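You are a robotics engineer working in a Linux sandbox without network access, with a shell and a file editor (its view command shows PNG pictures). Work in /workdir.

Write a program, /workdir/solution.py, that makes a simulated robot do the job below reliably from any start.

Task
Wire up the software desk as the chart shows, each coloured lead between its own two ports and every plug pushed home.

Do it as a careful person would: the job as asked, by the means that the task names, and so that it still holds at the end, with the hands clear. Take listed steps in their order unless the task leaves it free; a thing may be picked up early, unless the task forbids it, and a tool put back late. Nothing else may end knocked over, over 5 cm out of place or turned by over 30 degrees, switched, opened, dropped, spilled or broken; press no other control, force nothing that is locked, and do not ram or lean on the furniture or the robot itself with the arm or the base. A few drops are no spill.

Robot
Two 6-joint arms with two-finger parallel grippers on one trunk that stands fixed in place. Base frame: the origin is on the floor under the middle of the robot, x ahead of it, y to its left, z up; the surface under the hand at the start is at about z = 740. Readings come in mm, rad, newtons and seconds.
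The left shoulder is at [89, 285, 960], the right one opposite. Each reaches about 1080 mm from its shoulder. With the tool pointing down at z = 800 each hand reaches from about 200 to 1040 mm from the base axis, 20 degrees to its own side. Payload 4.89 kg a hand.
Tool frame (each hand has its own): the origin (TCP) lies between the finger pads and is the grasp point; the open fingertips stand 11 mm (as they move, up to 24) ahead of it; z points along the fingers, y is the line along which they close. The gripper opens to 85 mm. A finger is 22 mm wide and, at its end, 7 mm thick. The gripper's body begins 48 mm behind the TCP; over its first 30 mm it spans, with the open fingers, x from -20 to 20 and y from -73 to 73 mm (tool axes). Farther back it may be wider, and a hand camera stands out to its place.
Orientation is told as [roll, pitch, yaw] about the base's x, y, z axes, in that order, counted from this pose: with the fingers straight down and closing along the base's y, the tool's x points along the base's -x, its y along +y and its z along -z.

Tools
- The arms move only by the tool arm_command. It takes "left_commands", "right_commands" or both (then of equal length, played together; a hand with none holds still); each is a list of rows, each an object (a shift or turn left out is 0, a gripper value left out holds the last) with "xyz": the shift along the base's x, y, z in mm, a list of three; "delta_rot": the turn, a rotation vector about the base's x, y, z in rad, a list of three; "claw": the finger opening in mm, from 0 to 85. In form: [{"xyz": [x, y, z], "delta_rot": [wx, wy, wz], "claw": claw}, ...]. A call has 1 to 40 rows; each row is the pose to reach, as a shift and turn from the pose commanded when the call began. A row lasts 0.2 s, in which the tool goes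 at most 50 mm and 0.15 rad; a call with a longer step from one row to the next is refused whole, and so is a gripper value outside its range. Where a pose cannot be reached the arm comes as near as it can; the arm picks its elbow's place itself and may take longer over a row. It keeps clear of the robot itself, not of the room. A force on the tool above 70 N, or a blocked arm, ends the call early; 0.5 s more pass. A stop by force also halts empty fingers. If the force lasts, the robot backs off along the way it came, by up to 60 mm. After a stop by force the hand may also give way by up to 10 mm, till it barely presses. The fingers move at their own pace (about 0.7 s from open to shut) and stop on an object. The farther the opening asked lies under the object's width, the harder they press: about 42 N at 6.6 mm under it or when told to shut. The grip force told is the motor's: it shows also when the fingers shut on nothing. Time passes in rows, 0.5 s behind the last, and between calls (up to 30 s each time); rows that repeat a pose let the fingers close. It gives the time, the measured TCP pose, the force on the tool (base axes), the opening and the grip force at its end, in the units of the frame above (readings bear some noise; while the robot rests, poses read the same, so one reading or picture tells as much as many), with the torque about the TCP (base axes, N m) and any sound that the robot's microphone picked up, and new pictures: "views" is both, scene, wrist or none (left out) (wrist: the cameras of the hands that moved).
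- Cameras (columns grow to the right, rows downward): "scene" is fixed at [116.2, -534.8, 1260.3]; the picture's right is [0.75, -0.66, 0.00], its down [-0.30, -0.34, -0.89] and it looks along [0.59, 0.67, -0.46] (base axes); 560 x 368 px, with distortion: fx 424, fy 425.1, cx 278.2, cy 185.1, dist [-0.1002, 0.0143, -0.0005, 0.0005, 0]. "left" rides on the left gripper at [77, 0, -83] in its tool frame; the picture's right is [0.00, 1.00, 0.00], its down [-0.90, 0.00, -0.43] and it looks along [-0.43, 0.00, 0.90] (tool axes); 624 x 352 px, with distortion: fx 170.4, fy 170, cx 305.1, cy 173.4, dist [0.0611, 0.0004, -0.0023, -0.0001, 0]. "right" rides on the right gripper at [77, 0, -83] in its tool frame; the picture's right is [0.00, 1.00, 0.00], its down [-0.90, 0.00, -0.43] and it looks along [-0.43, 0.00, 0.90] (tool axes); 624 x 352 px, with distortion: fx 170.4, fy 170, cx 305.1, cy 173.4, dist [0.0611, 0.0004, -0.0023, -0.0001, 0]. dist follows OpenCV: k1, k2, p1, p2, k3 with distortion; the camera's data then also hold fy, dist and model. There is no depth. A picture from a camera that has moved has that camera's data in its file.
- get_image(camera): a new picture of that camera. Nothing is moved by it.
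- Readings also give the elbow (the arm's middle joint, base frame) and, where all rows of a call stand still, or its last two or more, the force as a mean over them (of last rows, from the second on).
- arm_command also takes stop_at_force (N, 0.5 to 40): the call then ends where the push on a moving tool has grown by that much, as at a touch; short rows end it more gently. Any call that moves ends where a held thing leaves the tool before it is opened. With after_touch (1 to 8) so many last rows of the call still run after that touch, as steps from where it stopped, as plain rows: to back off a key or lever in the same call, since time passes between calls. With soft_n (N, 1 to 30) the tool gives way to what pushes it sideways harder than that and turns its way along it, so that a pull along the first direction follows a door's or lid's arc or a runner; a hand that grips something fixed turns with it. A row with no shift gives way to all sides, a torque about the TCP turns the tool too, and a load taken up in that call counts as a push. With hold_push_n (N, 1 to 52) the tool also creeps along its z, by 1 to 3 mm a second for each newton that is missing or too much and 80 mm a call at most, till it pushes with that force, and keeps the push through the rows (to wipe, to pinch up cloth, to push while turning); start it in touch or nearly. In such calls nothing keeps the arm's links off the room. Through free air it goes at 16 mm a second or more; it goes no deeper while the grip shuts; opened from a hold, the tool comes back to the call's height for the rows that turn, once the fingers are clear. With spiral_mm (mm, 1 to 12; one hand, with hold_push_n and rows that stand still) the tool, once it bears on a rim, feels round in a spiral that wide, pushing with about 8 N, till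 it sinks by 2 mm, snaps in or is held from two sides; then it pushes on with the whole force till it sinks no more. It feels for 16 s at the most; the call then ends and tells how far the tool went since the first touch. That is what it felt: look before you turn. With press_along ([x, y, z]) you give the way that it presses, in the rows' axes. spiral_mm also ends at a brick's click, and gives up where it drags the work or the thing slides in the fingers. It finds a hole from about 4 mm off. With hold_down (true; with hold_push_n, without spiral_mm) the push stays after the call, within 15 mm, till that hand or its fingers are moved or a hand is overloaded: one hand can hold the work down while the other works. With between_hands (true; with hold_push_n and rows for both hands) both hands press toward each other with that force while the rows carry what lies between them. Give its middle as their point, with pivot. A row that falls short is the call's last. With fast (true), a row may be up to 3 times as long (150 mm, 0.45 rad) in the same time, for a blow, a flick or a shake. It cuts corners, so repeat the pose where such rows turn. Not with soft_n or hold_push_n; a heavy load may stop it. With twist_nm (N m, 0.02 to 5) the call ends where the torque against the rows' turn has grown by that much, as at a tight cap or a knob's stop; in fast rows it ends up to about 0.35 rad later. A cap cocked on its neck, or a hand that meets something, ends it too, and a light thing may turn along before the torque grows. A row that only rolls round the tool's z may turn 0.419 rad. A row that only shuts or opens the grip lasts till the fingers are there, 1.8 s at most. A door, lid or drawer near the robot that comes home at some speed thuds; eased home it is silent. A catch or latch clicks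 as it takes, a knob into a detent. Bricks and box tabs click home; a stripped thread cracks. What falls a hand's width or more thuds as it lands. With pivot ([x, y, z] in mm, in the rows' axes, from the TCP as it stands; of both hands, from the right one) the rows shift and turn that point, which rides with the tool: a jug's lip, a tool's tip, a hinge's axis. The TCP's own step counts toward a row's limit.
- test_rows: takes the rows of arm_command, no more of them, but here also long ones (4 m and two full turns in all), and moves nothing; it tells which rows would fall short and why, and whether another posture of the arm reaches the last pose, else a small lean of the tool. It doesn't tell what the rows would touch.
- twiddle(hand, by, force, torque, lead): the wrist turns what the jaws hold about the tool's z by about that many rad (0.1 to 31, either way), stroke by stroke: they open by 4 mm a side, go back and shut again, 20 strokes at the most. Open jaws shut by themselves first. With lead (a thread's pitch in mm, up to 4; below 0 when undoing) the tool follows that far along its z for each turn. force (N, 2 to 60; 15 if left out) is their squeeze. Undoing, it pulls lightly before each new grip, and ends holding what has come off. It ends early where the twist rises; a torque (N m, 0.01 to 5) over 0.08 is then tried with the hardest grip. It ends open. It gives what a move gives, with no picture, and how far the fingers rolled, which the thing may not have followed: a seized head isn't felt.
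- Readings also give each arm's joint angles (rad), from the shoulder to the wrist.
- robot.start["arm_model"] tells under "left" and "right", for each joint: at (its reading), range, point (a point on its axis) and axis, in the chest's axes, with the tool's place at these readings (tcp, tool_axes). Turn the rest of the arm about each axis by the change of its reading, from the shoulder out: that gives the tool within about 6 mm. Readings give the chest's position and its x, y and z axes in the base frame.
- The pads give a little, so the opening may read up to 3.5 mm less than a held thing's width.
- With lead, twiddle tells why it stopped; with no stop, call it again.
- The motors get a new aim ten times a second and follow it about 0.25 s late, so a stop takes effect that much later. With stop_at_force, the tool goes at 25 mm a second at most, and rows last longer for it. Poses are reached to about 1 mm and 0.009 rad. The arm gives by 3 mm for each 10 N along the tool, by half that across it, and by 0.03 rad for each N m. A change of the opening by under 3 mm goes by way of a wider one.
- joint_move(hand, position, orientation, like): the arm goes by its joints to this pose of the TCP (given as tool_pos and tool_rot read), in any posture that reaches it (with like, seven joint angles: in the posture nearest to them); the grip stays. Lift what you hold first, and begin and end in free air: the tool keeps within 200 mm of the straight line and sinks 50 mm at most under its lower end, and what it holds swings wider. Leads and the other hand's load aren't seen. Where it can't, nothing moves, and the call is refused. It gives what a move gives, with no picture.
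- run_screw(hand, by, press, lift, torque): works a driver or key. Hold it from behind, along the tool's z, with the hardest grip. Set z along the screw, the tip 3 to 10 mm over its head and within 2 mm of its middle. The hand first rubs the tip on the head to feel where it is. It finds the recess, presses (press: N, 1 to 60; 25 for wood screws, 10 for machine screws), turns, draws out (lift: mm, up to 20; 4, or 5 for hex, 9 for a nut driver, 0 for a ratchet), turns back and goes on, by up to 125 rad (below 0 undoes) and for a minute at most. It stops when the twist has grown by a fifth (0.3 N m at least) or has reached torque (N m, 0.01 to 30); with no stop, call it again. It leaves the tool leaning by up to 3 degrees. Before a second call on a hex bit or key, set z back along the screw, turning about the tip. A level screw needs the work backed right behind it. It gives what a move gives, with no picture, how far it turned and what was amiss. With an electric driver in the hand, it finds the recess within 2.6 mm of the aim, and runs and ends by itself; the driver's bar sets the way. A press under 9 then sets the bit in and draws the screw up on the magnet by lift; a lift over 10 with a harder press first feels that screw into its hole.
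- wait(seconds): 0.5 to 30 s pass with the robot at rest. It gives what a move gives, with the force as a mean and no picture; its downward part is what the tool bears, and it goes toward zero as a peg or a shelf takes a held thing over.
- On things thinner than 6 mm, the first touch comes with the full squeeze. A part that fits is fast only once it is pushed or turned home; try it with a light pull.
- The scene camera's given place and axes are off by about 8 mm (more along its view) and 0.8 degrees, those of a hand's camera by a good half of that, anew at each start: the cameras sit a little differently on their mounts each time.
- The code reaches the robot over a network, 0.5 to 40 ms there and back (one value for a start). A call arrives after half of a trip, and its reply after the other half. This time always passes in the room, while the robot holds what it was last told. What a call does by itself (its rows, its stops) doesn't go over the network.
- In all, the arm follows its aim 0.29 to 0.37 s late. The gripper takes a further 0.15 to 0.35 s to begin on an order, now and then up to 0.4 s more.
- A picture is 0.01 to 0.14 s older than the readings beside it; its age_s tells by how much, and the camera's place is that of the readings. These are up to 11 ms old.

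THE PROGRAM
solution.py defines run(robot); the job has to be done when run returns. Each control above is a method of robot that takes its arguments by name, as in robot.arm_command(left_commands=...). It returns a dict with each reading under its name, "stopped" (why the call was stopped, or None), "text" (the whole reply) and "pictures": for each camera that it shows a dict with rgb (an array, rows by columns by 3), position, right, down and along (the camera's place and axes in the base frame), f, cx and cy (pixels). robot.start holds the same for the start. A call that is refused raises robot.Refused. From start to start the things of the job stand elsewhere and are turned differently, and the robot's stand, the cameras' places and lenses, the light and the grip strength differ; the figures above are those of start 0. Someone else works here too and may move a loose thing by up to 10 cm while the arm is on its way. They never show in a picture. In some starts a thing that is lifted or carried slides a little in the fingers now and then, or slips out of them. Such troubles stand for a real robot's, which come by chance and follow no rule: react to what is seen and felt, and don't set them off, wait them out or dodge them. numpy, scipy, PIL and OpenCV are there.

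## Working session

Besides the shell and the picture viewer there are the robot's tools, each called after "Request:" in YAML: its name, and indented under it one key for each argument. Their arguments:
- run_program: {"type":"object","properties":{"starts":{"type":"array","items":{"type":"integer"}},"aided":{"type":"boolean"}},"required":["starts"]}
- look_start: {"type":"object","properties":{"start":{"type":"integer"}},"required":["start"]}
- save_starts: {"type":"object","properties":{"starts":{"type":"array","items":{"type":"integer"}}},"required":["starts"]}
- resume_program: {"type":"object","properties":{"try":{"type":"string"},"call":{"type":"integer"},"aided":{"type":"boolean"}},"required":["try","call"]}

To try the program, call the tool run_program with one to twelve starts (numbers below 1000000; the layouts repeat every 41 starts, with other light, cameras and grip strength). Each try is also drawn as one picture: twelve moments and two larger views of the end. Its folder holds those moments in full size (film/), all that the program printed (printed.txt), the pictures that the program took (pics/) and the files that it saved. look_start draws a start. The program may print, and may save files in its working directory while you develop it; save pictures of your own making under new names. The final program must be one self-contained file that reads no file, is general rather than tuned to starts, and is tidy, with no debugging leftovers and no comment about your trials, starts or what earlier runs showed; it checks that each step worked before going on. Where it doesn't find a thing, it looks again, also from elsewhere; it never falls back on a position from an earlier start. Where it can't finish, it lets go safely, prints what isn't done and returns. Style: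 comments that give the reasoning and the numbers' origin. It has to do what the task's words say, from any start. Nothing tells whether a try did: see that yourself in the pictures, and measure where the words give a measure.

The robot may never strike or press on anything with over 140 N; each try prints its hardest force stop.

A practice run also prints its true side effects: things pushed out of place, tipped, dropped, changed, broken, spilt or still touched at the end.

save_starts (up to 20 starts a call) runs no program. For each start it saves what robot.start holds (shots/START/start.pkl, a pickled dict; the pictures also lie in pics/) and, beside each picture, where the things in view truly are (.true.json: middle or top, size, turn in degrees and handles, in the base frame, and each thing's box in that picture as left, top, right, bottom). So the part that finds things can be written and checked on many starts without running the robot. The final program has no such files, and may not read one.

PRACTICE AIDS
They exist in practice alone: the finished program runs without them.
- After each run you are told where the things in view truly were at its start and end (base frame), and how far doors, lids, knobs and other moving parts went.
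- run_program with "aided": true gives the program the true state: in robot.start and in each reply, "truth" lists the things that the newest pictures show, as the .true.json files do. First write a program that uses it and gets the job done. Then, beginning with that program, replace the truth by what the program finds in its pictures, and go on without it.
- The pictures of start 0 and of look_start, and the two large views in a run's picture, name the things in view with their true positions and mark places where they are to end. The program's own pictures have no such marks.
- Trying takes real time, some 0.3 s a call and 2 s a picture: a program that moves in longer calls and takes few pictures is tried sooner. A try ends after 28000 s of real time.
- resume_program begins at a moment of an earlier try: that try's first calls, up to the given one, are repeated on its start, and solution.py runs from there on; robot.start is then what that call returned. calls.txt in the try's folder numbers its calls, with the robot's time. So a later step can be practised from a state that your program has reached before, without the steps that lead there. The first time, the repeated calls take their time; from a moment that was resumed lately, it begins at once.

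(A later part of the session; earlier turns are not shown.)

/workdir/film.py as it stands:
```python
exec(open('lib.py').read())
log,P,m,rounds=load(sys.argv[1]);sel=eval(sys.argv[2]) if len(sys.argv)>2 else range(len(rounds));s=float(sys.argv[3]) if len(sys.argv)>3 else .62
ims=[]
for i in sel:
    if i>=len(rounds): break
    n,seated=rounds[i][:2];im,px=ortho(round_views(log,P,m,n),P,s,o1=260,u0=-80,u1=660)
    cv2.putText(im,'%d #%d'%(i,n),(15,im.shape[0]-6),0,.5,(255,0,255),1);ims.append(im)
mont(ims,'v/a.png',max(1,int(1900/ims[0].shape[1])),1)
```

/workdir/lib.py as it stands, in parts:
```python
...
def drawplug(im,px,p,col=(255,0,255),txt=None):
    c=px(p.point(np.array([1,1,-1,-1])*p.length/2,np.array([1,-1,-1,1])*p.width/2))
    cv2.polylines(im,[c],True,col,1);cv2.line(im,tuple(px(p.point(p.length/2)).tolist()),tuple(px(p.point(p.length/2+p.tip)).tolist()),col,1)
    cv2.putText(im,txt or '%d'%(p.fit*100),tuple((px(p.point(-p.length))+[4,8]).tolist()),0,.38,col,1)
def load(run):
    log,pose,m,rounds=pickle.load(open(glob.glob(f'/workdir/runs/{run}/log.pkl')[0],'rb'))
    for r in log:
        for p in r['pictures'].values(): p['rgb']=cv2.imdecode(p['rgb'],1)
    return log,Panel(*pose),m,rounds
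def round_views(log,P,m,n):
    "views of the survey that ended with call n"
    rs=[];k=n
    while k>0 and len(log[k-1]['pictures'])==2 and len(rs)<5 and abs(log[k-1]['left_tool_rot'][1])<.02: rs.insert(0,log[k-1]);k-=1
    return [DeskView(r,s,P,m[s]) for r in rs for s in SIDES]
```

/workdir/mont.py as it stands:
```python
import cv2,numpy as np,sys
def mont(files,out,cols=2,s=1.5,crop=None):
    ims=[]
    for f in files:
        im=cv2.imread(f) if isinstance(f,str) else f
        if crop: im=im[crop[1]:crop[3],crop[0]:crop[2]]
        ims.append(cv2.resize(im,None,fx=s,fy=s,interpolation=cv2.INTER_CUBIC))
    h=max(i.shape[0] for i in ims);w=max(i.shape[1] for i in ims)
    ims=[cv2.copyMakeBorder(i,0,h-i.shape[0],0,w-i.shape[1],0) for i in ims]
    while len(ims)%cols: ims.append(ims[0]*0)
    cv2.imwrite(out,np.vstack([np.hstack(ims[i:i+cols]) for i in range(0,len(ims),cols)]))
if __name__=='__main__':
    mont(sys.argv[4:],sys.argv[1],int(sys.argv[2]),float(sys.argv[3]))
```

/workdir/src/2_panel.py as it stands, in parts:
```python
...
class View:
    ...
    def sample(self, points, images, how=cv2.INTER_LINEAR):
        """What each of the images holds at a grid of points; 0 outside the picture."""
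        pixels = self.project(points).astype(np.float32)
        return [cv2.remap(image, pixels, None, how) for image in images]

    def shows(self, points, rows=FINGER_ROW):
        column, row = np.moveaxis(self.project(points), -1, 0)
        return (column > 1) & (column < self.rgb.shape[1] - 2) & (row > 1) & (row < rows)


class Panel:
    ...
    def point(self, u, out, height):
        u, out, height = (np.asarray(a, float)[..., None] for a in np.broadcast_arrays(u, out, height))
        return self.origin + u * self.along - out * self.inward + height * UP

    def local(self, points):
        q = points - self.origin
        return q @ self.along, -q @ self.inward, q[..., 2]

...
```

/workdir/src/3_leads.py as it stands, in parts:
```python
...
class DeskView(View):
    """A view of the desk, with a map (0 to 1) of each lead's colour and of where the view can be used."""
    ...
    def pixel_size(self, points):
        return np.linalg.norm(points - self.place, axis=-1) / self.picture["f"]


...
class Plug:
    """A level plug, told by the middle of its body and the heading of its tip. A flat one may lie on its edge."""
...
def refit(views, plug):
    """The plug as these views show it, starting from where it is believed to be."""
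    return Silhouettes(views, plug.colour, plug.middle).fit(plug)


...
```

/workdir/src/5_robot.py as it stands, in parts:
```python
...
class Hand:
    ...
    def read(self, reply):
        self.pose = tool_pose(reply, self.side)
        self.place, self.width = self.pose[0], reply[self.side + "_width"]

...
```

```bash
cd /workdir && cat runs/009_start0/dev.txt | cut -c1-220 | grep -v "heard: a snap\|the left tool\|the right tool" ; python film.py 009_start0 "range(20)" 0.62
```

```text
panel [779.569 337.464 740.279   0.   ]
#7 t=22 seated [] loose 0:0.94 2:0.94 1:0.91 3:0.91 4:0.93 8:0.93 5:0.94 6:0.94 7:0.94 10:0.95 9:0.92 11:0.91
  connect 3 black left (15,65,5) yaw -6 | gap 0.5 sweep None back 19.5 tilt 10 sw 0 open 20 cost 0.5
    take #13 True off [ 0.7 -1.2  0.4] w 9.8 F [-1.1, -0.3, 0.1]
    insert #20 True past home [2.6 0.2 1.3] w 9.8
#25 t=71 seated [3] loose 0:0.94 2:0.90 1:0.93 4:0.94 8:0.94 5:0.94 6:0.94 7:0.94 10:0.95 9:0.92 11:0.92
  connect 1 black left (-26,58,4) yaw 34 | gap 0.5 sweep None back 19.5 tilt 10 sw 0 open 20 cost 0.5
    take #31 True off [-0.  -1.2 -0.3] w 9.8 F [0.4, -1.3, 0.0]
    insert #36 True past home [ 2.3 -1.1  1.6] w 9.8
#41 t=122 seated [1, 3] loose 0:0.94 2:0.90 4:0.94 8:0.94 5:0.94 6:0.94 7:0.94 10:0.95 9:0.92 11:0.91
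  connect 0 red left (108,116,5) yaw -1 | gap 0.5 sweep None back 19.5 tilt 10 sw 0 open 20 cost 0.5
    take #46 True off [-0.2 -0.9  0.8] w 10.0 F [0.0, 0.7, -0.1]
    insert #51 True past home [ 1.8 -0.1  1. ] w 10.0
#56 t=171 seated [0, 1, 3] loose 2:0.94 4:0.93 8:0.94 5:0.94 6:0.94 7:0.95 10:0.95 9:0.92 11:0.92
  connect 9 white right (383,54,5) yaw 35 | gap 0.5 sweep None back 16.5 tilt 10 sw 0 open 22 cost 2.0
    take #61 True off [ 0.  -0.2  0.5] w 12.1 F [-0.2, 0.0, -0.3]
    insert #66 True past home [5.3 0.3 2.8] w 12.1
#71 t=215 seated [0, 1, 3, 9] loose 2:0.94 4:0.93 8:0.94 5:0.94 6:0.94 7:0.95 10:0.95 11:0.91
  connect 7 yellow right (548,103,4) yaw 2 | gap 0.5 sweep None back 16.5 tilt 15 sw 0 open 20 cost 1.0
     #75 stopped in row 7 (right hand): the force on the tool changed by as much as was asked; the commanded pose now lies on the row's line, as far along as the tool got
    take #76 True off [ 0.  -0.6 -0.8] w 9.8 F [0.4, 0.0, 0.4]
    insert #83 True past home [1.8 0.4 1.9] w 9.8
#88 t=262 seated [0, 1, 3, 7, 9] loose 2:0.94 4:0.94 8:0.89 5:0.94 6:0.94 10:0.95 11:0.92
  connect 10 yellow right (580,90,4) yaw -31 | gap 0.5 sweep None back 16.5 tilt 10 sw 0 open 26 cost 1.1
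    take #93 True off [-0.4  0.6 -0.2] w 16.3 F [0.3, -0.3, -0.2]
    insert #100 True past home [1.5 0.1 1.4] w 16.3
#105 t=303 seated [0, 1, 3, 7, 9, 10] loose 2:0.94 4:0.94 8:0.88 5:0.94 6:0.94 11:0.91
  connect 2 red left (170,93,5) yaw -39 | gap 0.5 sweep None back 19.5 tilt 10 sw 0 open 20 cost 2.2
    take #110 True off [ 0.6 -0.1  0.2] w 10.0 F [-0.8, -0.2, -0.2]
    insert #115 True past home [ 1.  -0.1  1.4] w 10.0
#120 t=345 seated [0, 1, 2, 3, 7, 9, 10] loose 4:0.94 8:0.88 5:0.94 6:0.94 11:0.92
  connect 6 green left (239,100,4) yaw -8 | gap 0.5 sweep None back 16.5 tilt 15 sw 0 open 19 cost 1.2
    take #126 True off [ 0.4 -0.3  0.3] w 8.9 F [0.0, 0.0, -0.4]
    insert #133 True past home [3.  0.8 0.7] w 8.9
#138 t=395 seated [0, 1, 2, 3, 6, 7, 9, 10] loose 4:0.90 8:0.88 5:0.94 11:0.92
  connect 5 green left (197,89,4) yaw 25 | gap 0.5 sweep None back 16.5 tilt 15 sw 0 open 19 cost 1.2
    take #144 True off [ 0.4 -0.5 -0.2] w 8.9 F [0.5, -0.3, -0.1]
    insert #151 True past home [ 1.5 -1.1  0.9] w 8.9
#156 t=444 seated [0, 1, 2, 3, 5, 6, 7, 9, 10] loose 4:0.92 8:0.88 11:0.92
  connect 4 blue left (298,86,6) yaw 13 | gap 0.5 sweep [-3. 12.] back 16.5 tilt 21 sw 0 open 24 cost 8.4
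    take #164 True off [-0.4 -0.6  0.9] w 14.0 F [-0.7, 0.0, -0.5]
    insert #171 True past home [ 2.4 -1.1  1.3] w 14.0
#176 t=500 seated [0, 1, 2, 3, 4, 5, 6, 7, 9, 10] loose 8:0.88 11:0.91
  connect 11 white right (416,21,5) yaw 34 | gap 4.4 sweep None back 25.5 tilt 5 sw -20 open 30 cost 15.2
    take #181 True off [0.1 0.6 3. ] w 0.2 F [-0.3, 1.2, 6.1]
The white plug for hub 2: the fingers closed on 0.2 mm.
#186 t=526 seated [0, 1, 2, 3, 4, 5, 6, 7, 9, 10] loose 8:0.89 11:0.91
  connect 11 white right (417,22,6) yaw 34 | gap 4.4 sweep None back 22.5 tilt 5 sw -20 open 30 cost 14.1
    take #191 True off [-0.1  0.1  3.3] w 0.1 F [-1.9, -1.1, 6.8]
The white plug for hub 2: the fingers closed on 0.1 mm.
#196 t=552 seated [0, 1, 2, 3, 4, 5, 6, 7, 9, 10] loose 8:0.89 11:0.91
     #200 stopped in row 7 (right hand): the force on the tool changed by as much as was asked; the commanded pose now lies on the row's line, as far along as the tool got
    take #200 False off [1.1 0.4 3.9] w 13.9 F [2.2, -0.2, 2.0]
  TOW (450,85,24) (449,190,24) the fingers did not close on its cable
The white plug for hub 2: the fingers did not close on its cable.
#205 t=574 seated [0, 1, 2, 3, 4, 5, 6, 7, 9, 10] loose 8:0.89 11:0.91
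  connect 11 white right (415,23,6) yaw 28 | gap 4.4 sweep None back 19.5 tilt 5 sw -20 open 34 cost 10.6
    take #210 True off [-0.8  0.1  3.4] w 0.2 F [-2.5, -0.2, 6.1]
The white plug for hub 2: the fingers closed on 0.2 mm.
#215 t=598 seated [0, 1, 2, 3, 4, 5, 6, 7, 9, 10] loose 8:0.89 11:0.91
     #219 stopped in row 7 (right hand): the force on the tool changed by as much as was asked; the commanded pose now lies on the row's line, as far along as the tool got
    take #219 False off [-0.4  0.6  2.9] w 14.0 F [-0.4, 0.0, 1.5]
  TOW (458,120,24) (447,225,24) the fingers did not close on its cable
The white plug for hub 2: the fingers did not close on its cable.
#224 t=622 seated [0, 1, 2, 3, 4, 5, 6, 7, 9, 10] loose 8:0.89 11:0.91
  connect 11 white right (418,25,6) yaw 28 | gap 4.4 sweep None back 19.5 tilt 0 sw -20 open 34 cost 11.0
    take #229 True off [-0.3  0.5  3.5] w 0.1 F [-1.8, -1.1, 5.3]
The white plug for hub 2: the fingers closed on 0.1 mm.
#234 t=646 seated [0, 1, 2, 3, 4, 5, 6, 7, 9, 10] loose 8:0.89 11:0.91
     #240 stopped in row 7 (right hand): the force on the tool changed by as much as was asked; the commanded pose now lies on the row's line, as far along as the tool got
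    take #240 False off [0.3 0.4 3.2] w 14.0 F [-1.0, 0.0, 1.3]
  TOW (460,116,24) (430,216,24) the fingers did not close on its cable
The white plug for hub 2: the fingers did not close on its cable.
#245 t=669 seated [0, 1, 2, 3, 4, 5, 6, 7, 9, 10] loose 8:0.89 11:0.91
  connect 8 blue right (345,62,6) yaw -23 | gap 0.5 sweep None back 19.5 tilt 21 sw 0 open 24 cost 3.8
    take #250 True off [0.1 0.9 0.1] w 13.9 F [-0.7, 0.0, -0.2]
    insert #257 True past home [1.9 0.3 1.7] w 13.9
#262 t=715 seated [0, 1, 2, 3, 4, 5, 6, 7, 8, 9, 10] loose 11:0.79
Not done: white to hub 2.
SUMMARY seated 11 tries {11: 7} tows {11: 3} pops 0 clock 721 real 756 cpu 111
```

View /workdir/v/a.png

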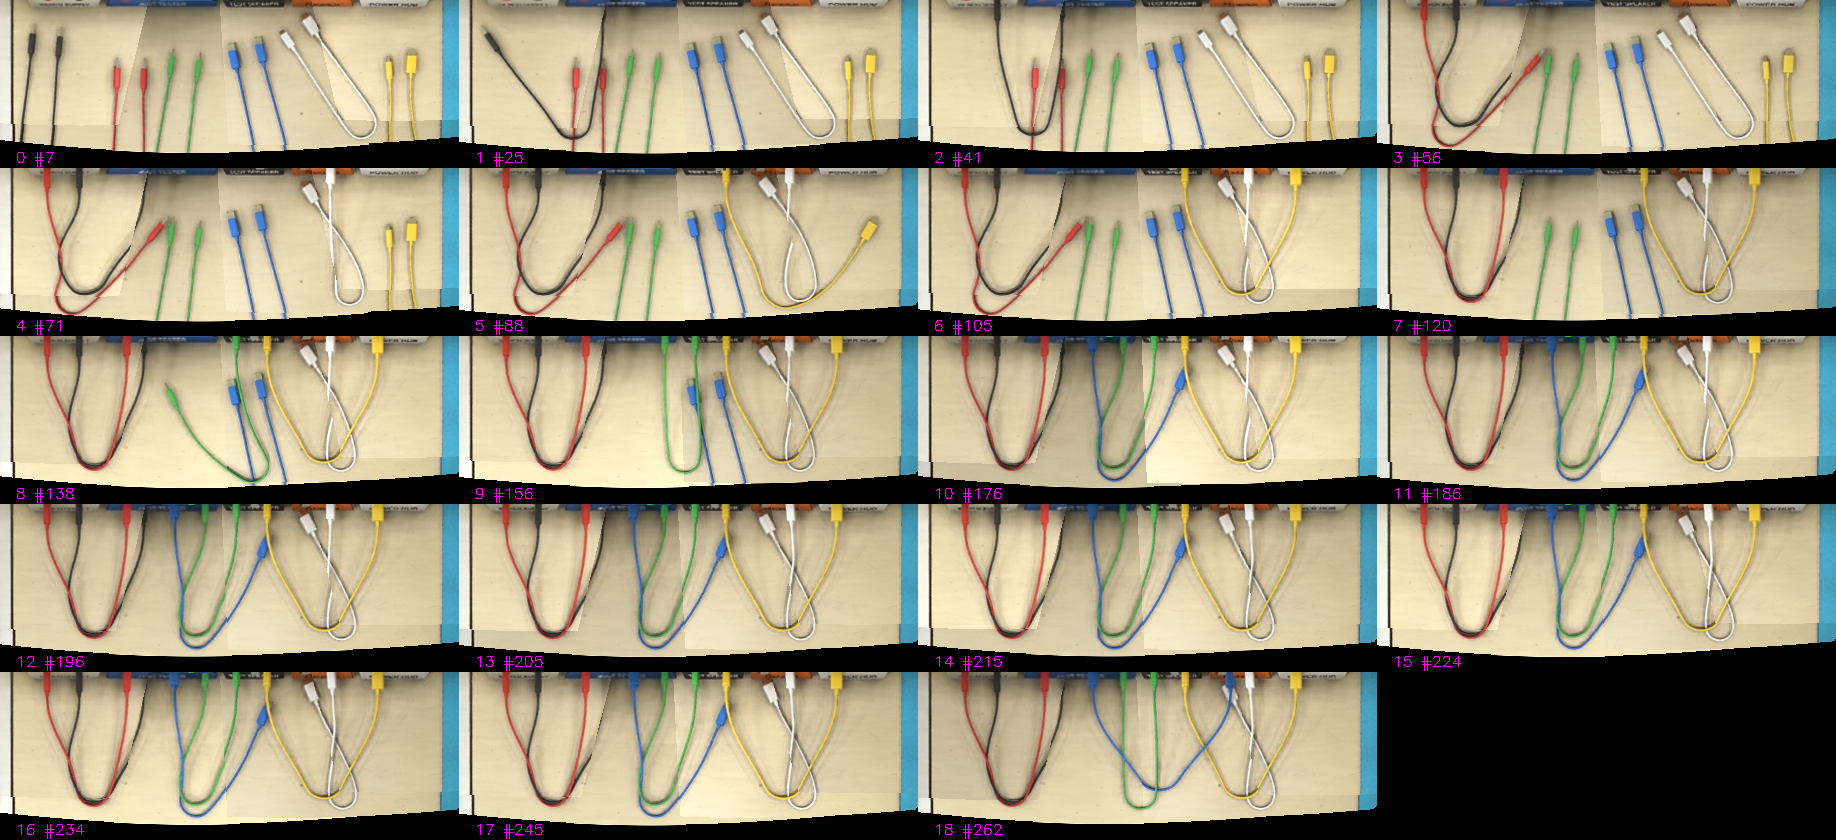

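```bash
cd /workdir && cat > zoom.py <<'E'
exec(open('lib.py').read())
# zoom.py RUN round u out [half]: four survey views + following hover view, ortho, with fits
log,P,m,rounds=load(sys.argv[1]);ims=[]
u,o=float(sys.argv[3]),float(sys.argv[4]);H=float(sys.argv[5]) if len(sys.argv)>5 else 60
for i in eval(sys.argv[2]):
    n,seated,loose=rounds[i];vs=round_views(log,P,m,n)
    vs=sorted(vs,key=lambda v:v.pixel_size(P.point(u,o,0)))[:2]
    end=rounds[i+1][0] if i+1<len(rounds) else len(log)
    hv=[DeskView(r,s,P,m[s]) for r in log[n:end] if len(r['pictures'])==1 for s in r['pictures']][:1]
    s=300/2/H
    for v in vs+(hv or vs[:1]):
        U,O=np.meshgrid(np.arange(u-H,u+H,1/s),np.arange(o-H,o+H,1/s));im=v.sample(P.point(U,O,4),[v.rgb],cv2.INTER_CUBIC)[0][:,:,::-1].copy()
        def px(p):
            a,b,_=P.local(np.asarray(p));return np.int32(np.round(np.stack([(a-u+H)*s,(b-o+H)*s],-1)))
        for k,l in loose.items():
            p=Plug(*l)
            if v in hv: p=refit([v],p) if np.linalg.norm(p.middle-P.point(u,o,4))<H else p
            drawplug(im,px,p,txt=str(k))
        cv2.putText(im,'r%d %s'%(i,'hover' if v in hv else ''),(5,15),0,.5,(255,0,255),1);ims.append(im)
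mont(ims,'v/a.png',6,1)
E
python zoom.py 009_start0 "[0,3,10,12]" 430 55 65
```

```text
(no output)
```

View /workdir/v/a.png

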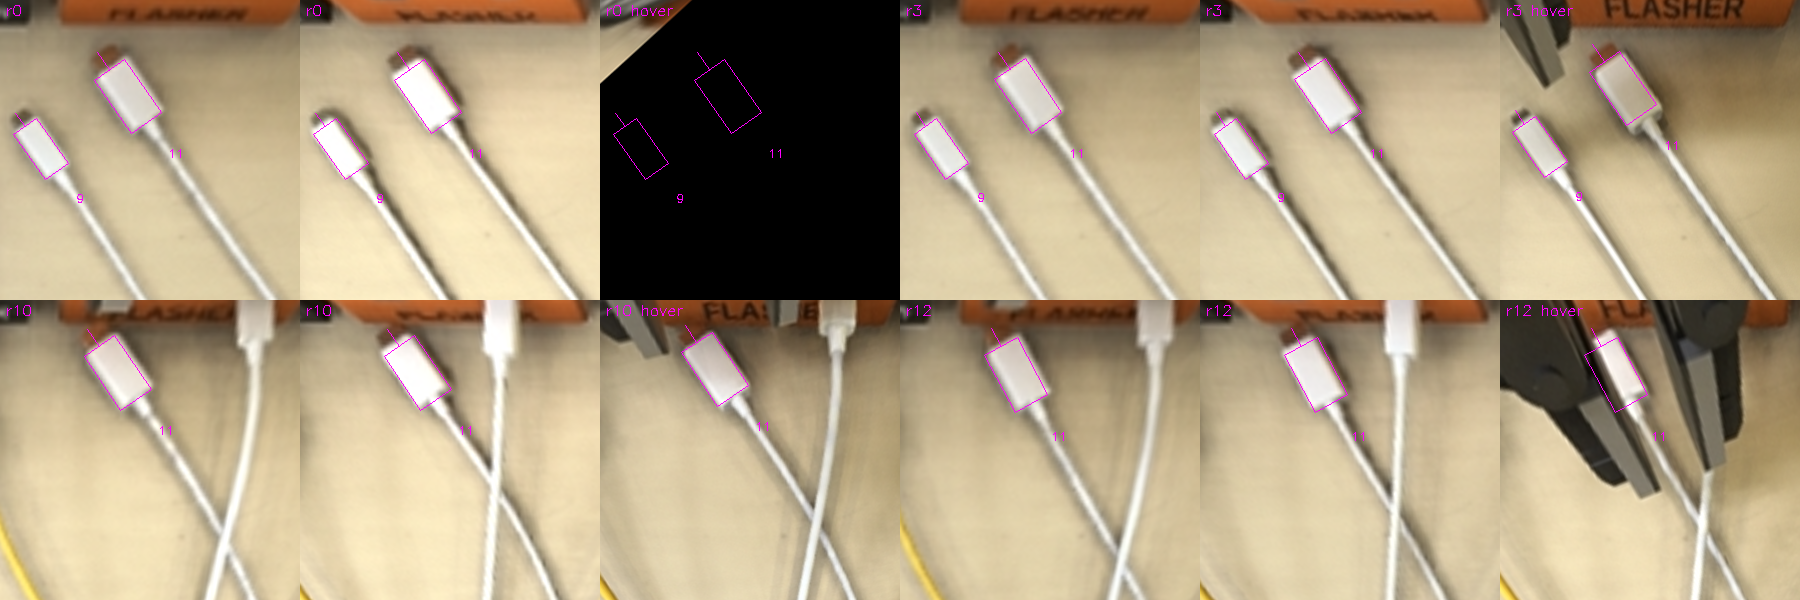

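```bash
cd /workdir && cat > tr.sh <<'E'
#!/bin/sh
cut -c1-200 runs/$1/dev.txt | grep -v "heard: a snap\|the left tool\|the right tool\|insert #.* True" | sed 's/the force on the tool changed by as much as was asked.*/FORCE/; s/seated \[[0-9, ]*\] //; s/:0\.9[0-9]//g'
E
chmod +x tr.sh; ./tr.sh 009_start2; python film.py 009_start2 "range(20)" 0.62
```

```text
panel [829.384 237.469 740.049   0.   ]
#7 t=21 loose 0 2 1:0.81 3:0.81 4 8 5 6 7:0.86 10 9:0.88 11:0.84
  connect 0 red left (94,49,5) yaw 15 | gap 0.5 sweep None back 19.5 tilt 10 sw 0 open 20 cost 0.5
    take #12 True off [0.4 0.4 0. ] w 10.2 F [-0.9, 0.7, -0.7]
#22 t=67 loose 2 1:0.57 3:0.81 4 8 5 6 7:0.86 10 9:0.88 11:0.84
  connect 2 red left (135,35,6) yaw -14 | gap 0.5 sweep None back 19.5 tilt 10 sw 0 open 20 cost 0.5
    take #27 True off [-0.3  0.   0.2] w 10.0 F [-0.4, 0.0, -0.2]
#36 t=108 loose 1:0.70 3:0.80 4 8 5 6 7:0.86 10 9:0.88 11:0.83
  connect 3 black left (46,138,5) yaw 23 | gap 0.5 sweep None back 19.5 tilt 10 sw 0 open 20 cost 0.5
    take #41 True off [-0.5  0.7 -0.2] w 9.7 F [-0.2, -1.1, -0.1]
#50 t=157 loose 1:0.82 4 8 5 6 7:0.86 10 9:0.88 11:0.84
  connect 1 black left (-8,147,6) yaw 58 | gap 0.5 sweep None back 28.5 tilt 15 sw 0 open 20 cost 3.9
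    take #56 True off [ 0.   0.6 -0.5] w 9.8 F [0.0, 0.8, 3.3]
#67 t=207 loose 4 8 5 6 7:0.86 10 9:0.87 11:0.84
  connect 4 blue left (319,55,6) yaw -16 | gap 0.5 sweep None back 16.5 tilt 21 sw 0 open 24 cost 1.0
    take #72 True off [-0.   0.2  0.3] w 13.8 F [-0.2, -0.8, 0.5]
#81 t=248 loose 8 5:0.86 6 7 10 9:0.89 11:0.83
  connect 7 yellow right (533,146,4) yaw 10 | gap 0.5 sweep None back 16.5 tilt 15 sw 0 open 20 cost 1.0
    take #87 True off [ 0.3 -0.5 -0.1] w 10.0 F [0.0, -0.4, 0.4]
#96 t=295 loose 8:0.84 5:0.86 6 10 9:0.89 11:0.83
  connect 10 yellow right (568,128,4) yaw -64 | gap 0.5 sweep None back 16.5 tilt 10 sw 0 open 26 cost 1.1
    take #101 True off [ 0.1  0.3 -0.3] w 15.7 F [0.5, -0.2, -0.2]
#110 t=336 loose 8:0.83 5:0.86 6 9:0.89 11:0.83
  connect 11 white right (341,180,6) yaw -20 | gap 0.5 sweep None back 19.5 tilt 15 sw 0 open 26 cost 2.4
    take #115 True off [ 0.5 -0.   0.4] w 15.9 F [0.3, -0.5, 0.0]
#127 t=395 loose 8 9:0.82
    take #133 True off [-0.   0.6  0.2] w 3.0 F [0.4, 0.1, 0.6]
     #134 stopped in row 6 (right hand): FORCE
  TOW (342,106,24) (266,179,24) None
#139 t=430 loose 8 5:0.86 6 9:0.84
  connect 8 blue right (332,102,7) yaw -37 | gap 0.5 sweep None back 19.5 tilt 10 sw 0 open 24 cost 1.1
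    take #144 True off [-0.4 -0.9  0.2] w 14.4 F [-0.5, 0.7, -0.5]
#153 t=472 loose 5 6 9:0.88
  connect 9 white right (280,144,4) yaw 85 | gap 4.4 sweep [21.  7.] back 22.5 tilt 0 sw 0 open 22 cost 16.5
    take #161 True off [ 0.5  0.1 -0.2] w 12.0 F [1.4, 0.2, 0.2]
#173 t=525 loose 5:0.62 6:0.71
  connect 5 green right (365,131,7) yaw 98 | gap 0.5 sweep [19. 11.] back 16.5 tilt 10 sw 0 open 19 cost 11.2
    take #181 True off [ 0.1 -0.   0.3] w 1.8 F [-1.1, 1.1, -0.5]
The green plug for tester AUDIO: the fingers closed on 1.8 mm.
#189 t=562 loose 
Not done: green to tester AUDIO, green to speaker LINE.
SUMMARY seated 10 tries {5: 1} tows {8: 1} pops 0 clock 567 real 694 cpu 102
```

View /workdir/v/a.png

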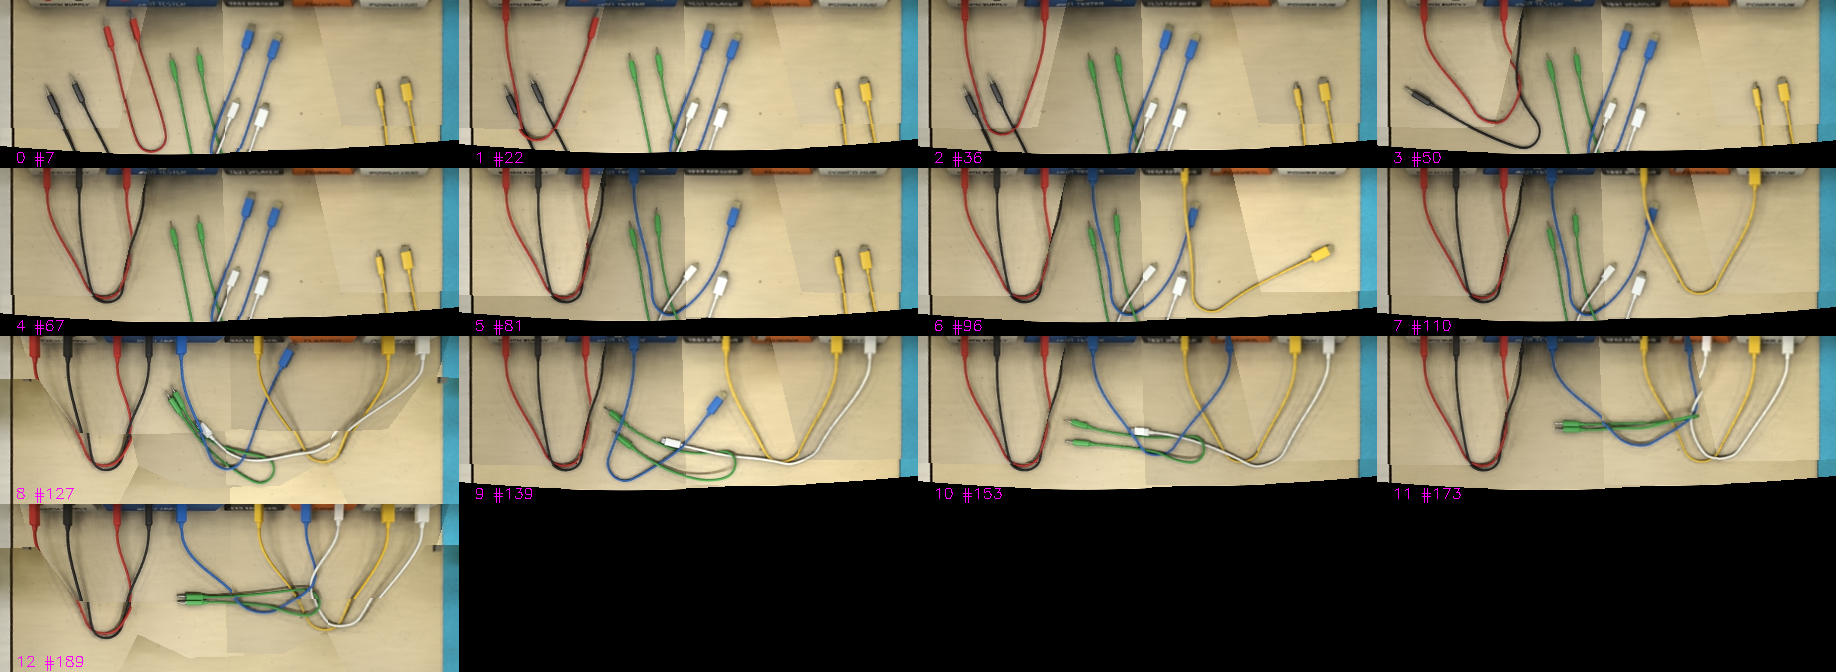

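```bash
cd /workdir && ./tr.sh 009_start16; python film.py 009_start16 "range(20)" 0.62; cp v/a.png v/b.png; ./tr.sh 009_start12; python film.py 009_start12 "range(20)" 0.62
```

```text
panel [880.062 187.708 739.861  -0.   ]
#7 t=21 loose 0 2 1 3:0.88 4 8 5 6 7 10 9 11
  connect 0 red left (103,52,5) yaw 21 | gap 0.5 sweep None back 19.5 tilt 10 sw 0 open 20 cost 0.5
    take #13 True off [ 0.6  0.5 -0. ] w 9.8 F [0.1, 0.1, 0.5]
#23 t=70 loose 2 1:0.84 3:0.88 4 8 5 6 7 10 9:0.89 11
  connect 2 red left (141,34,5) yaw -16 | gap 0.5 sweep None back 19.5 tilt 15 sw 0 open 20 cost 0.6
    take #28 True off [-0.7  0.3 -0.1] w 10.1 F [0.3, -0.2, 0.3]
#38 t=117 loose 1:0.84 3:0.88 4 8 5 6 7 10 9 11
  connect 8 blue right (357,96,6) yaw -37 | gap 0.5 sweep None back 16.5 tilt 15 sw 0 open 24 cost 1.1
    take #43 True off [-0.2  0.   0. ] w 14.2 F [0.0, -0.4, -0.6]
#55 t=167 loose 1:0.84 3:0.87 4 5 6 7 10 9:0.87 11
  connect 4 blue right (326,26,6) yaw -15 | gap 0.5 sweep None back 19.5 tilt 21 sw 0 open 24 cost 1.2
    take #63 True off [-0.7  0.7 -0. ] w 14.1 F [-0.5, 0.6, 0.9]
#77 t=229 loose 1:0.80 3:0.75 5:0.61 7 10:0.88 9 11
  connect 7 yellow right (581,50,5) yaw 11 | gap 0.5 sweep None back 19.5 tilt 15 sw 0 open 20 cost 1.0
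    take #82 True off [-0.1 -0.2 -0.1] w 9.9 F [-1.4, 0.2, 1.0]
#94 t=288 loose 1:0.79 3:0.76 10:0.88 9 11
  connect 3 black left (20,98,3) yaw -18 | gap 0.5 sweep [  7. -15.] back 22.5 tilt 15 sw 0 open 20 cost 7.6
    take #106 True off [0.3 0.1 0. ] w 10.0 F [-0.5, 0.7, 0.7]
#119 t=356 loose 1:0.83 5:0.59 10:0.88 11
  connect 1 black left (-27,67,3) yaw 32 | gap 4.4 sweep None back 19.5 tilt 10 sw 0 open 20 cost 5.5
    take #124 True off [-0.4 -0.1  0.5] w 10.3 F [1.1, -0.1, 0.8]
#136 t=411 loose 5:0.60 10:0.88 11
  connect 10 yellow right (607,44,4) yaw -50 | gap 0.5 sweep [-17. -14.] back 19.5 tilt 15 sw 0 open 26 cost 9.4
    take #144 True off [ 0.2 -0.3  1. ] w 15.8 F [0.4, 0.3, 0.1]
#156 t=471 loose 11
  connect 11 white right (480,78,7) yaw -12 | gap 0.5 sweep None back 16.5 tilt 10 sw 0 open 26 cost 2.3
    take #161 True off [-0.2 -0.3 -0.1] w 15.7 F [-0.3, 0.0, 0.5]
#173 t=523 loose 
Not done: green to tester AUDIO, green to speaker LINE, white to flasher POWER.
SUMMARY seated 9 tries {} tows {} pops 0 clock 528 real 583 cpu 121
panel [ 7.79788e+02  2.37617e+02  7.40106e+02 -1.00000e-03]
#7 t=21 loose 0 2 1:0.61 3:0.55 4 8 5 6 7 10 9:0.89 11
  connect 0 red left (193,62,5) yaw -6 | gap 0.5 sweep None back 19.5 tilt 10 sw 0 open 20 cost 0.5
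    take #12 True off [-0.7 -0.8 -0.3] w 10.2 F [-0.1, 0.1, 1.9]
#25 t=85 loose 2 1:0.61 3:0.57 4 8 5 6:0.89 7 10:0.89 11:0.82
  connect 2 red left (241,43,5) yaw -23 | gap 0.5 sweep None back 19.5 tilt 10 sw 0 open 20 cost 0.5
    take #31 True off [-0.3 -1.  -0.4] w 9.8 F [0.2, -0.5, 0.1]
#46 t=156 loose 1:0.63 3:0.68 4 8 5 6:0.89 7 10:0.89 11:0.83
  connect 7 yellow right (538,32,6) yaw -10 | gap 0.5 sweep None back 19.5 tilt 15 sw 0 open 20 cost 1.1
    take #52 True off [ 0.1 -0.7  0.4] w 10.0 F [-0.3, -0.1, 0.4]
#65 t=218 loose 1:0.63 3:0.68 4 8 5 6:0.88 10 11:0.83
  connect 1 black left (140,206,3) yaw 18 | gap 0.5 sweep None back 22.5 tilt 15 sw 0 open 20 cost 2.2
    take #71 True off [ 0.  -1.2  1.5] w 9.9 F [0.2, -1.0, 0.6]
#81 t=273 loose 3:0.80 4 8 5 6 10 9 11
  connect 3 black left (162,148,3) yaw -47 | gap 0.5 sweep None back 19.5 tilt 15 sw 0 open 20 cost 0.4
    take #88 True off [0.1 1.  0.1] w 9.9 F [0.7, -0.5, 0.9]
#98 t=322 loose 4 8 5 6 10 9 11
  connect 10 yellow right (578,38,4) yaw -37 | gap 0.5 sweep None back 19.5 tilt 15 sw 0 open 26 cost 1.9
    take #103 True off [-0.8 -1.2  0.7] w 15.9 F [0.8, -0.4, 0.1]
#115 t=364 loose 4 8 5 6 9 11:0.65
  connect 4 blue left (323,97,6) yaw -31 | gap 0.5 sweep None back 16.5 tilt 21 sw 0 open 24 cost 1.0
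    take #121 True off [ 0.5  0.6 -0.1] w 13.9 F [0.5, 0.2, 0.8]
#131 t=410 loose 8 5 6:0.86 9 11:0.65
  connect 8 blue right (359,123,6) yaw -42 | gap 0.5 sweep None back 16.5 tilt 15 sw 0 open 24 cost 1.1
    take #136 True off [-0.3 -1.2  0.6] w 13.7 F [-0.3, -0.3, 0.1]
#145 t=458 loose 5 6:0.82 9 11:0.65
  connect 6 green right (218,78,5) yaw 32 | gap 0.5 sweep [-12.  19.] back 16.5 tilt 15 sw 0 open 19 cost 8.9
     #152 stopped in row 4 (right hand): FORCE
    take #152 False off [3.8 1.9 6.6] w 18.7 F [-1.0, -1.1, 2.2]
The green plug for speaker LINE: something was in the fingers' way.
#157 t=489 loose 5 6:0.88 9 11:0.66
  connect 11 white right (480,151,7) yaw -21 | gap 0.5 sweep [8. 9.] back 19.5 tilt 10 sw 0 open 26 cost 7.7
    take #167 True off [-0.8 -0.7  0.6] w 15.9 F [0.7, -0.7, 0.6]
     #168 stopped in row 4 (right hand): FORCE
     #170 stopped in row 9 (right hand): FORCE
The white plug for hub 2: its lead caught as it was lifted.
#175 t=532 loose 5 6:0.88 9:0.68 11:0.57
  connect 9 white right (453,107,11) yaw -17 | gap 4.4 sweep None back 16.5 tilt 10 sw 0 open 22 cost 5.0
    take #182 True off [ 0.1 -0.   0.6] w 16.2 F [-0.2, 0.2, 0.5]
The white plug for flasher POWER: the fingers closed on 16.2 mm.
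#190 t=568 loose 5 6:0.88 11:0.81
  connect 11 white right (451,107,10) yaw -19 | gap 0.5 sweep None back 19.5 tilt 10 sw 0 open 26 cost 1.2
    take #197 True off [-0.4  0.6 -0.4] w 15.6 F [0.1, -0.5, -0.4]
#209 t=617 loose 5 6:0.88 9:0.83
    take #214 True off [ 1.2  0.1 -0.1] w 2.9 F [0.5, 0.6, -0.3]
  TOW (429,101,24) (462,174,24) None
#220 t=645 loose 5 6:0.86 9:0.86
     #224 stopped in row 7 (right hand): FORCE
    take #224 False off [-0.4 -0.3  3.3] w 13.9 F [0.6, 0.3, 1.2]
  TOW (410,122,24) (484,197,24) the fingers did not close on its cable
The white plug for flasher POWER: the fingers did not close on its cable.
#229 t=665 loose 5 6:0.86 9:0.85
     #233 stopped in row 7 (right hand): FORCE
    take #233 False off [0.5 0.7 3.5] w 14.0 F [0.2, -0.3, 2.1]
  TOW (397,71,24) (477,138,24) the fingers did not close on its cable
The white plug for flasher POWER: the fingers did not close on its cable.
#238 t=686 loose 5 6:0.87 9:0.85
The white plug for flasher POWER: there is no room to grasp it.
#243 t=696 loose 5 6:0.87 9:0.85
  connect 6 green right (224,72,5) yaw 42 | gap 0.5 sweep [-15.  16.] back 16.5 tilt 15 sw 0 open 19 cost 8.5
    take #251 True off [-0.1 -0.3 -0.2] w 9.1 F [-0.4, 0.1, 0.5]
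#261 t=743 loose 5 9:0.87
  connect 5 green right (194,99,4) yaw 37 | gap 0.5 sweep None back 16.5 tilt 15 sw 0 open 19 cost 1.2
    take #266 True off [-0.   0.5 -0. ] w 9.3 F [-0.1, 0.2, -0.2]
#278 t=785 loose 9:0.85
The white plug for flasher POWER: there is no room to grasp it.
#283 t=796 loose 9:0.85
The white plug for flasher POWER: there is no room to grasp it.
#288 t=807 loose 9:0.86
The white plug for flasher POWER: there is no room to grasp it.
#293 t=820 loose 9:0.83
Not done: white to flasher POWER.
SUMMARY seated 11 tries {6: 1, 9: 7, 11: 1} tows {9: 3} pops 0 clock 825 real 891 cpu 163
```

View /workdir/v/b.png

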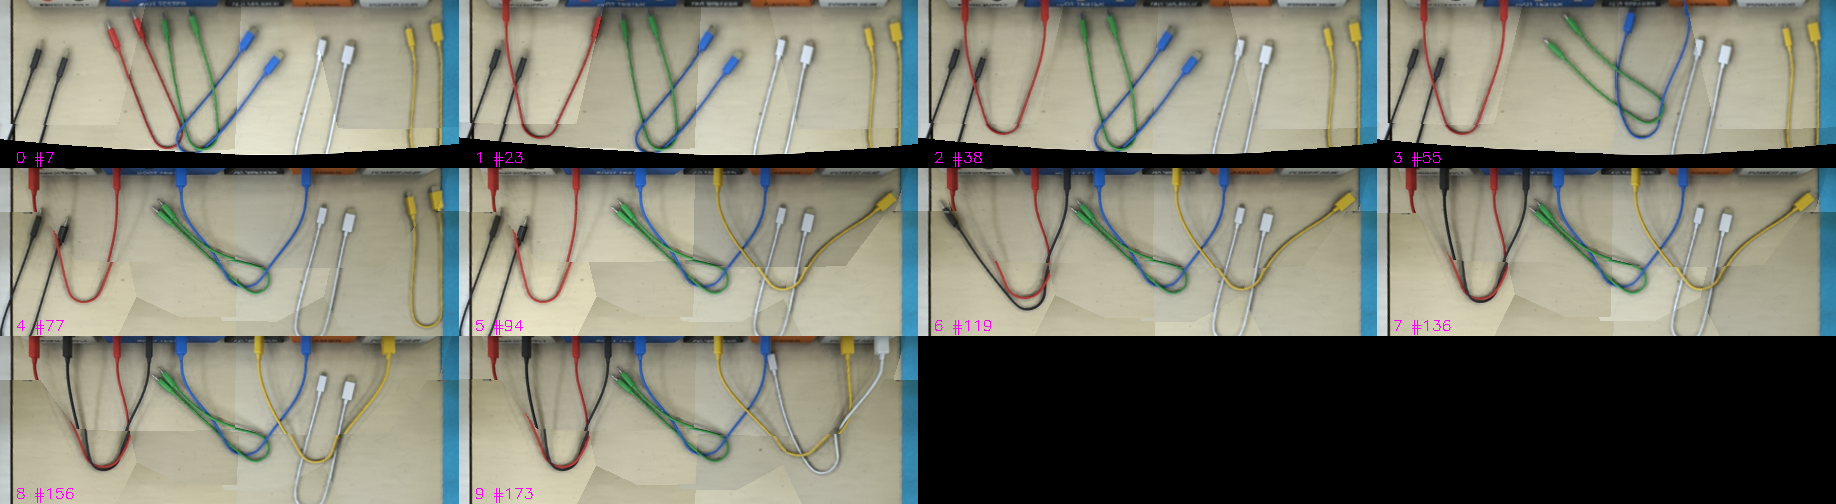

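View /workdir/v/a.png

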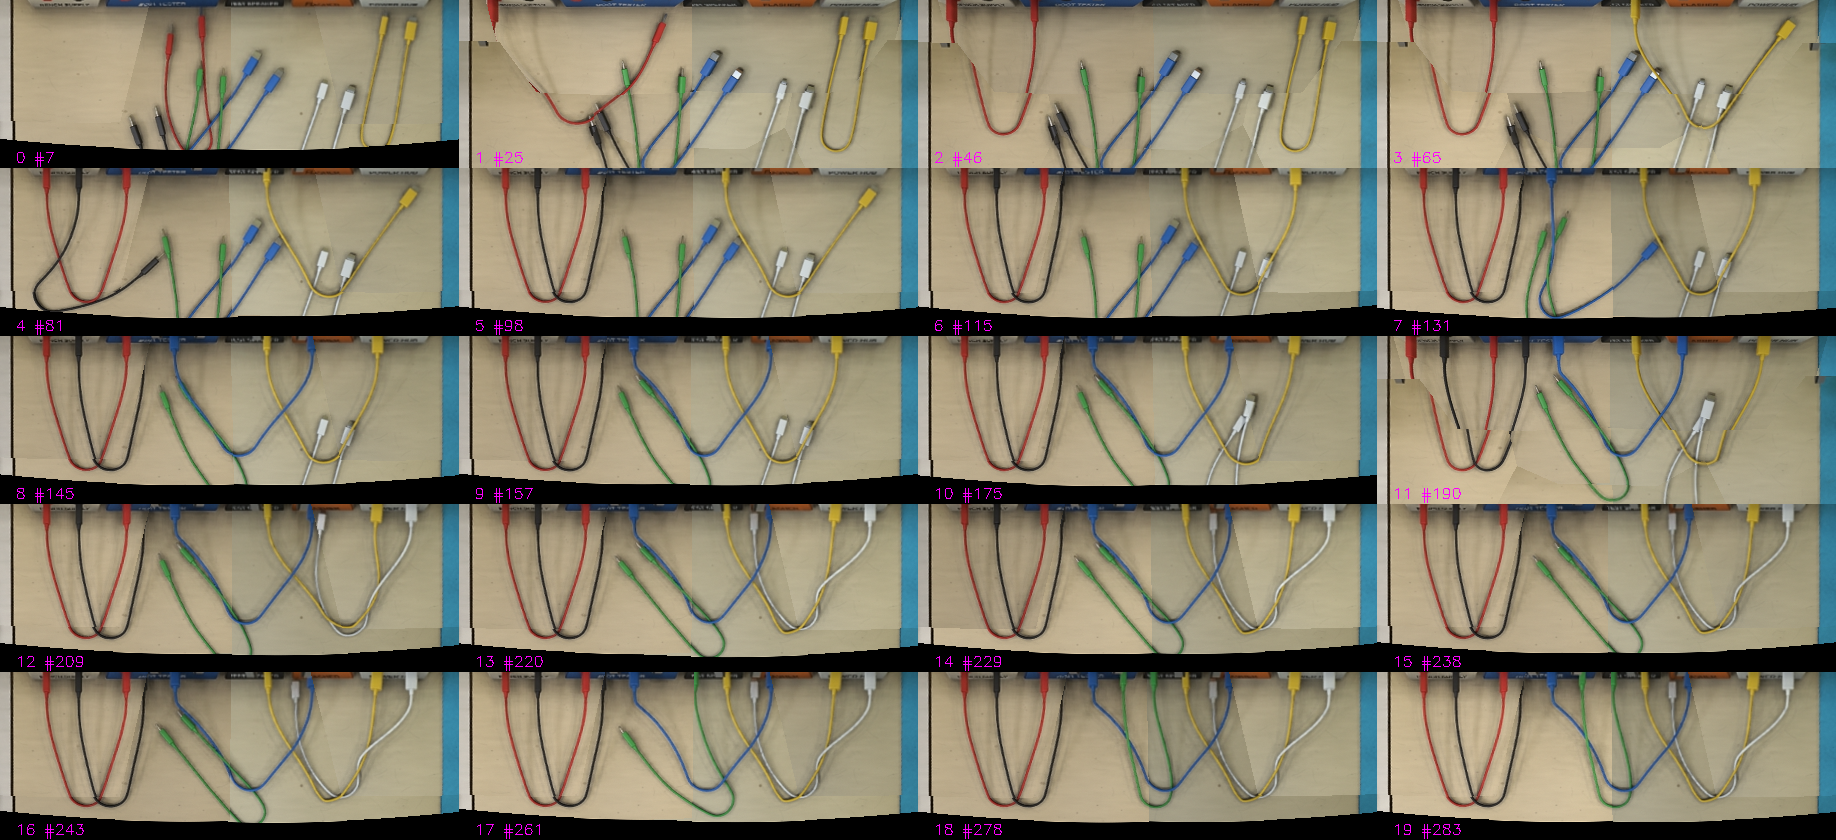

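```bash
cd /workdir && cat > z2.py <<'E'
exec(open('lib.py').read())
# z2.py  "[(run,round,u,out,half),...]" : plain best-view ortho crops
ims=[];cache={}
for run,i,u,o,H in eval(sys.argv[1]):
    if run not in cache: cache[run]=load(run)
    log,P,m,rounds=cache[run];vs=round_views(log,P,m,rounds[i][0])
    v=min(vs,key=lambda v:v.pixel_size(P.point(u,o,0))+9*(not v.shows(P.point(u,o,0))))
    s=450/2/H;U,O=np.meshgrid(np.arange(450)/s+u-H,np.arange(450)/s+o-H);im=v.sample(P.point(U,O,4),[v.rgb],cv2.INTER_CUBIC)[0][:,:,::-1].copy()
    cv2.putText(im,'%s r%d'%(run,i),(5,15),0,.5,(255,0,255),1);ims.append(im)
mont(ims,'v/a.png',4,1)
E
python z2.py "[('009_start16',0,220,180,70),('009_start16',3,280,150,80),('009_start2',0,290,200,70),('009_start12',0,230,170,90),('009_start12',12,450,100,110),('009_start12',13,450,100,110),('009_start12',14,450,100,110),('009_start16',9,450,100,110)]"
```

```text
(no output)
```

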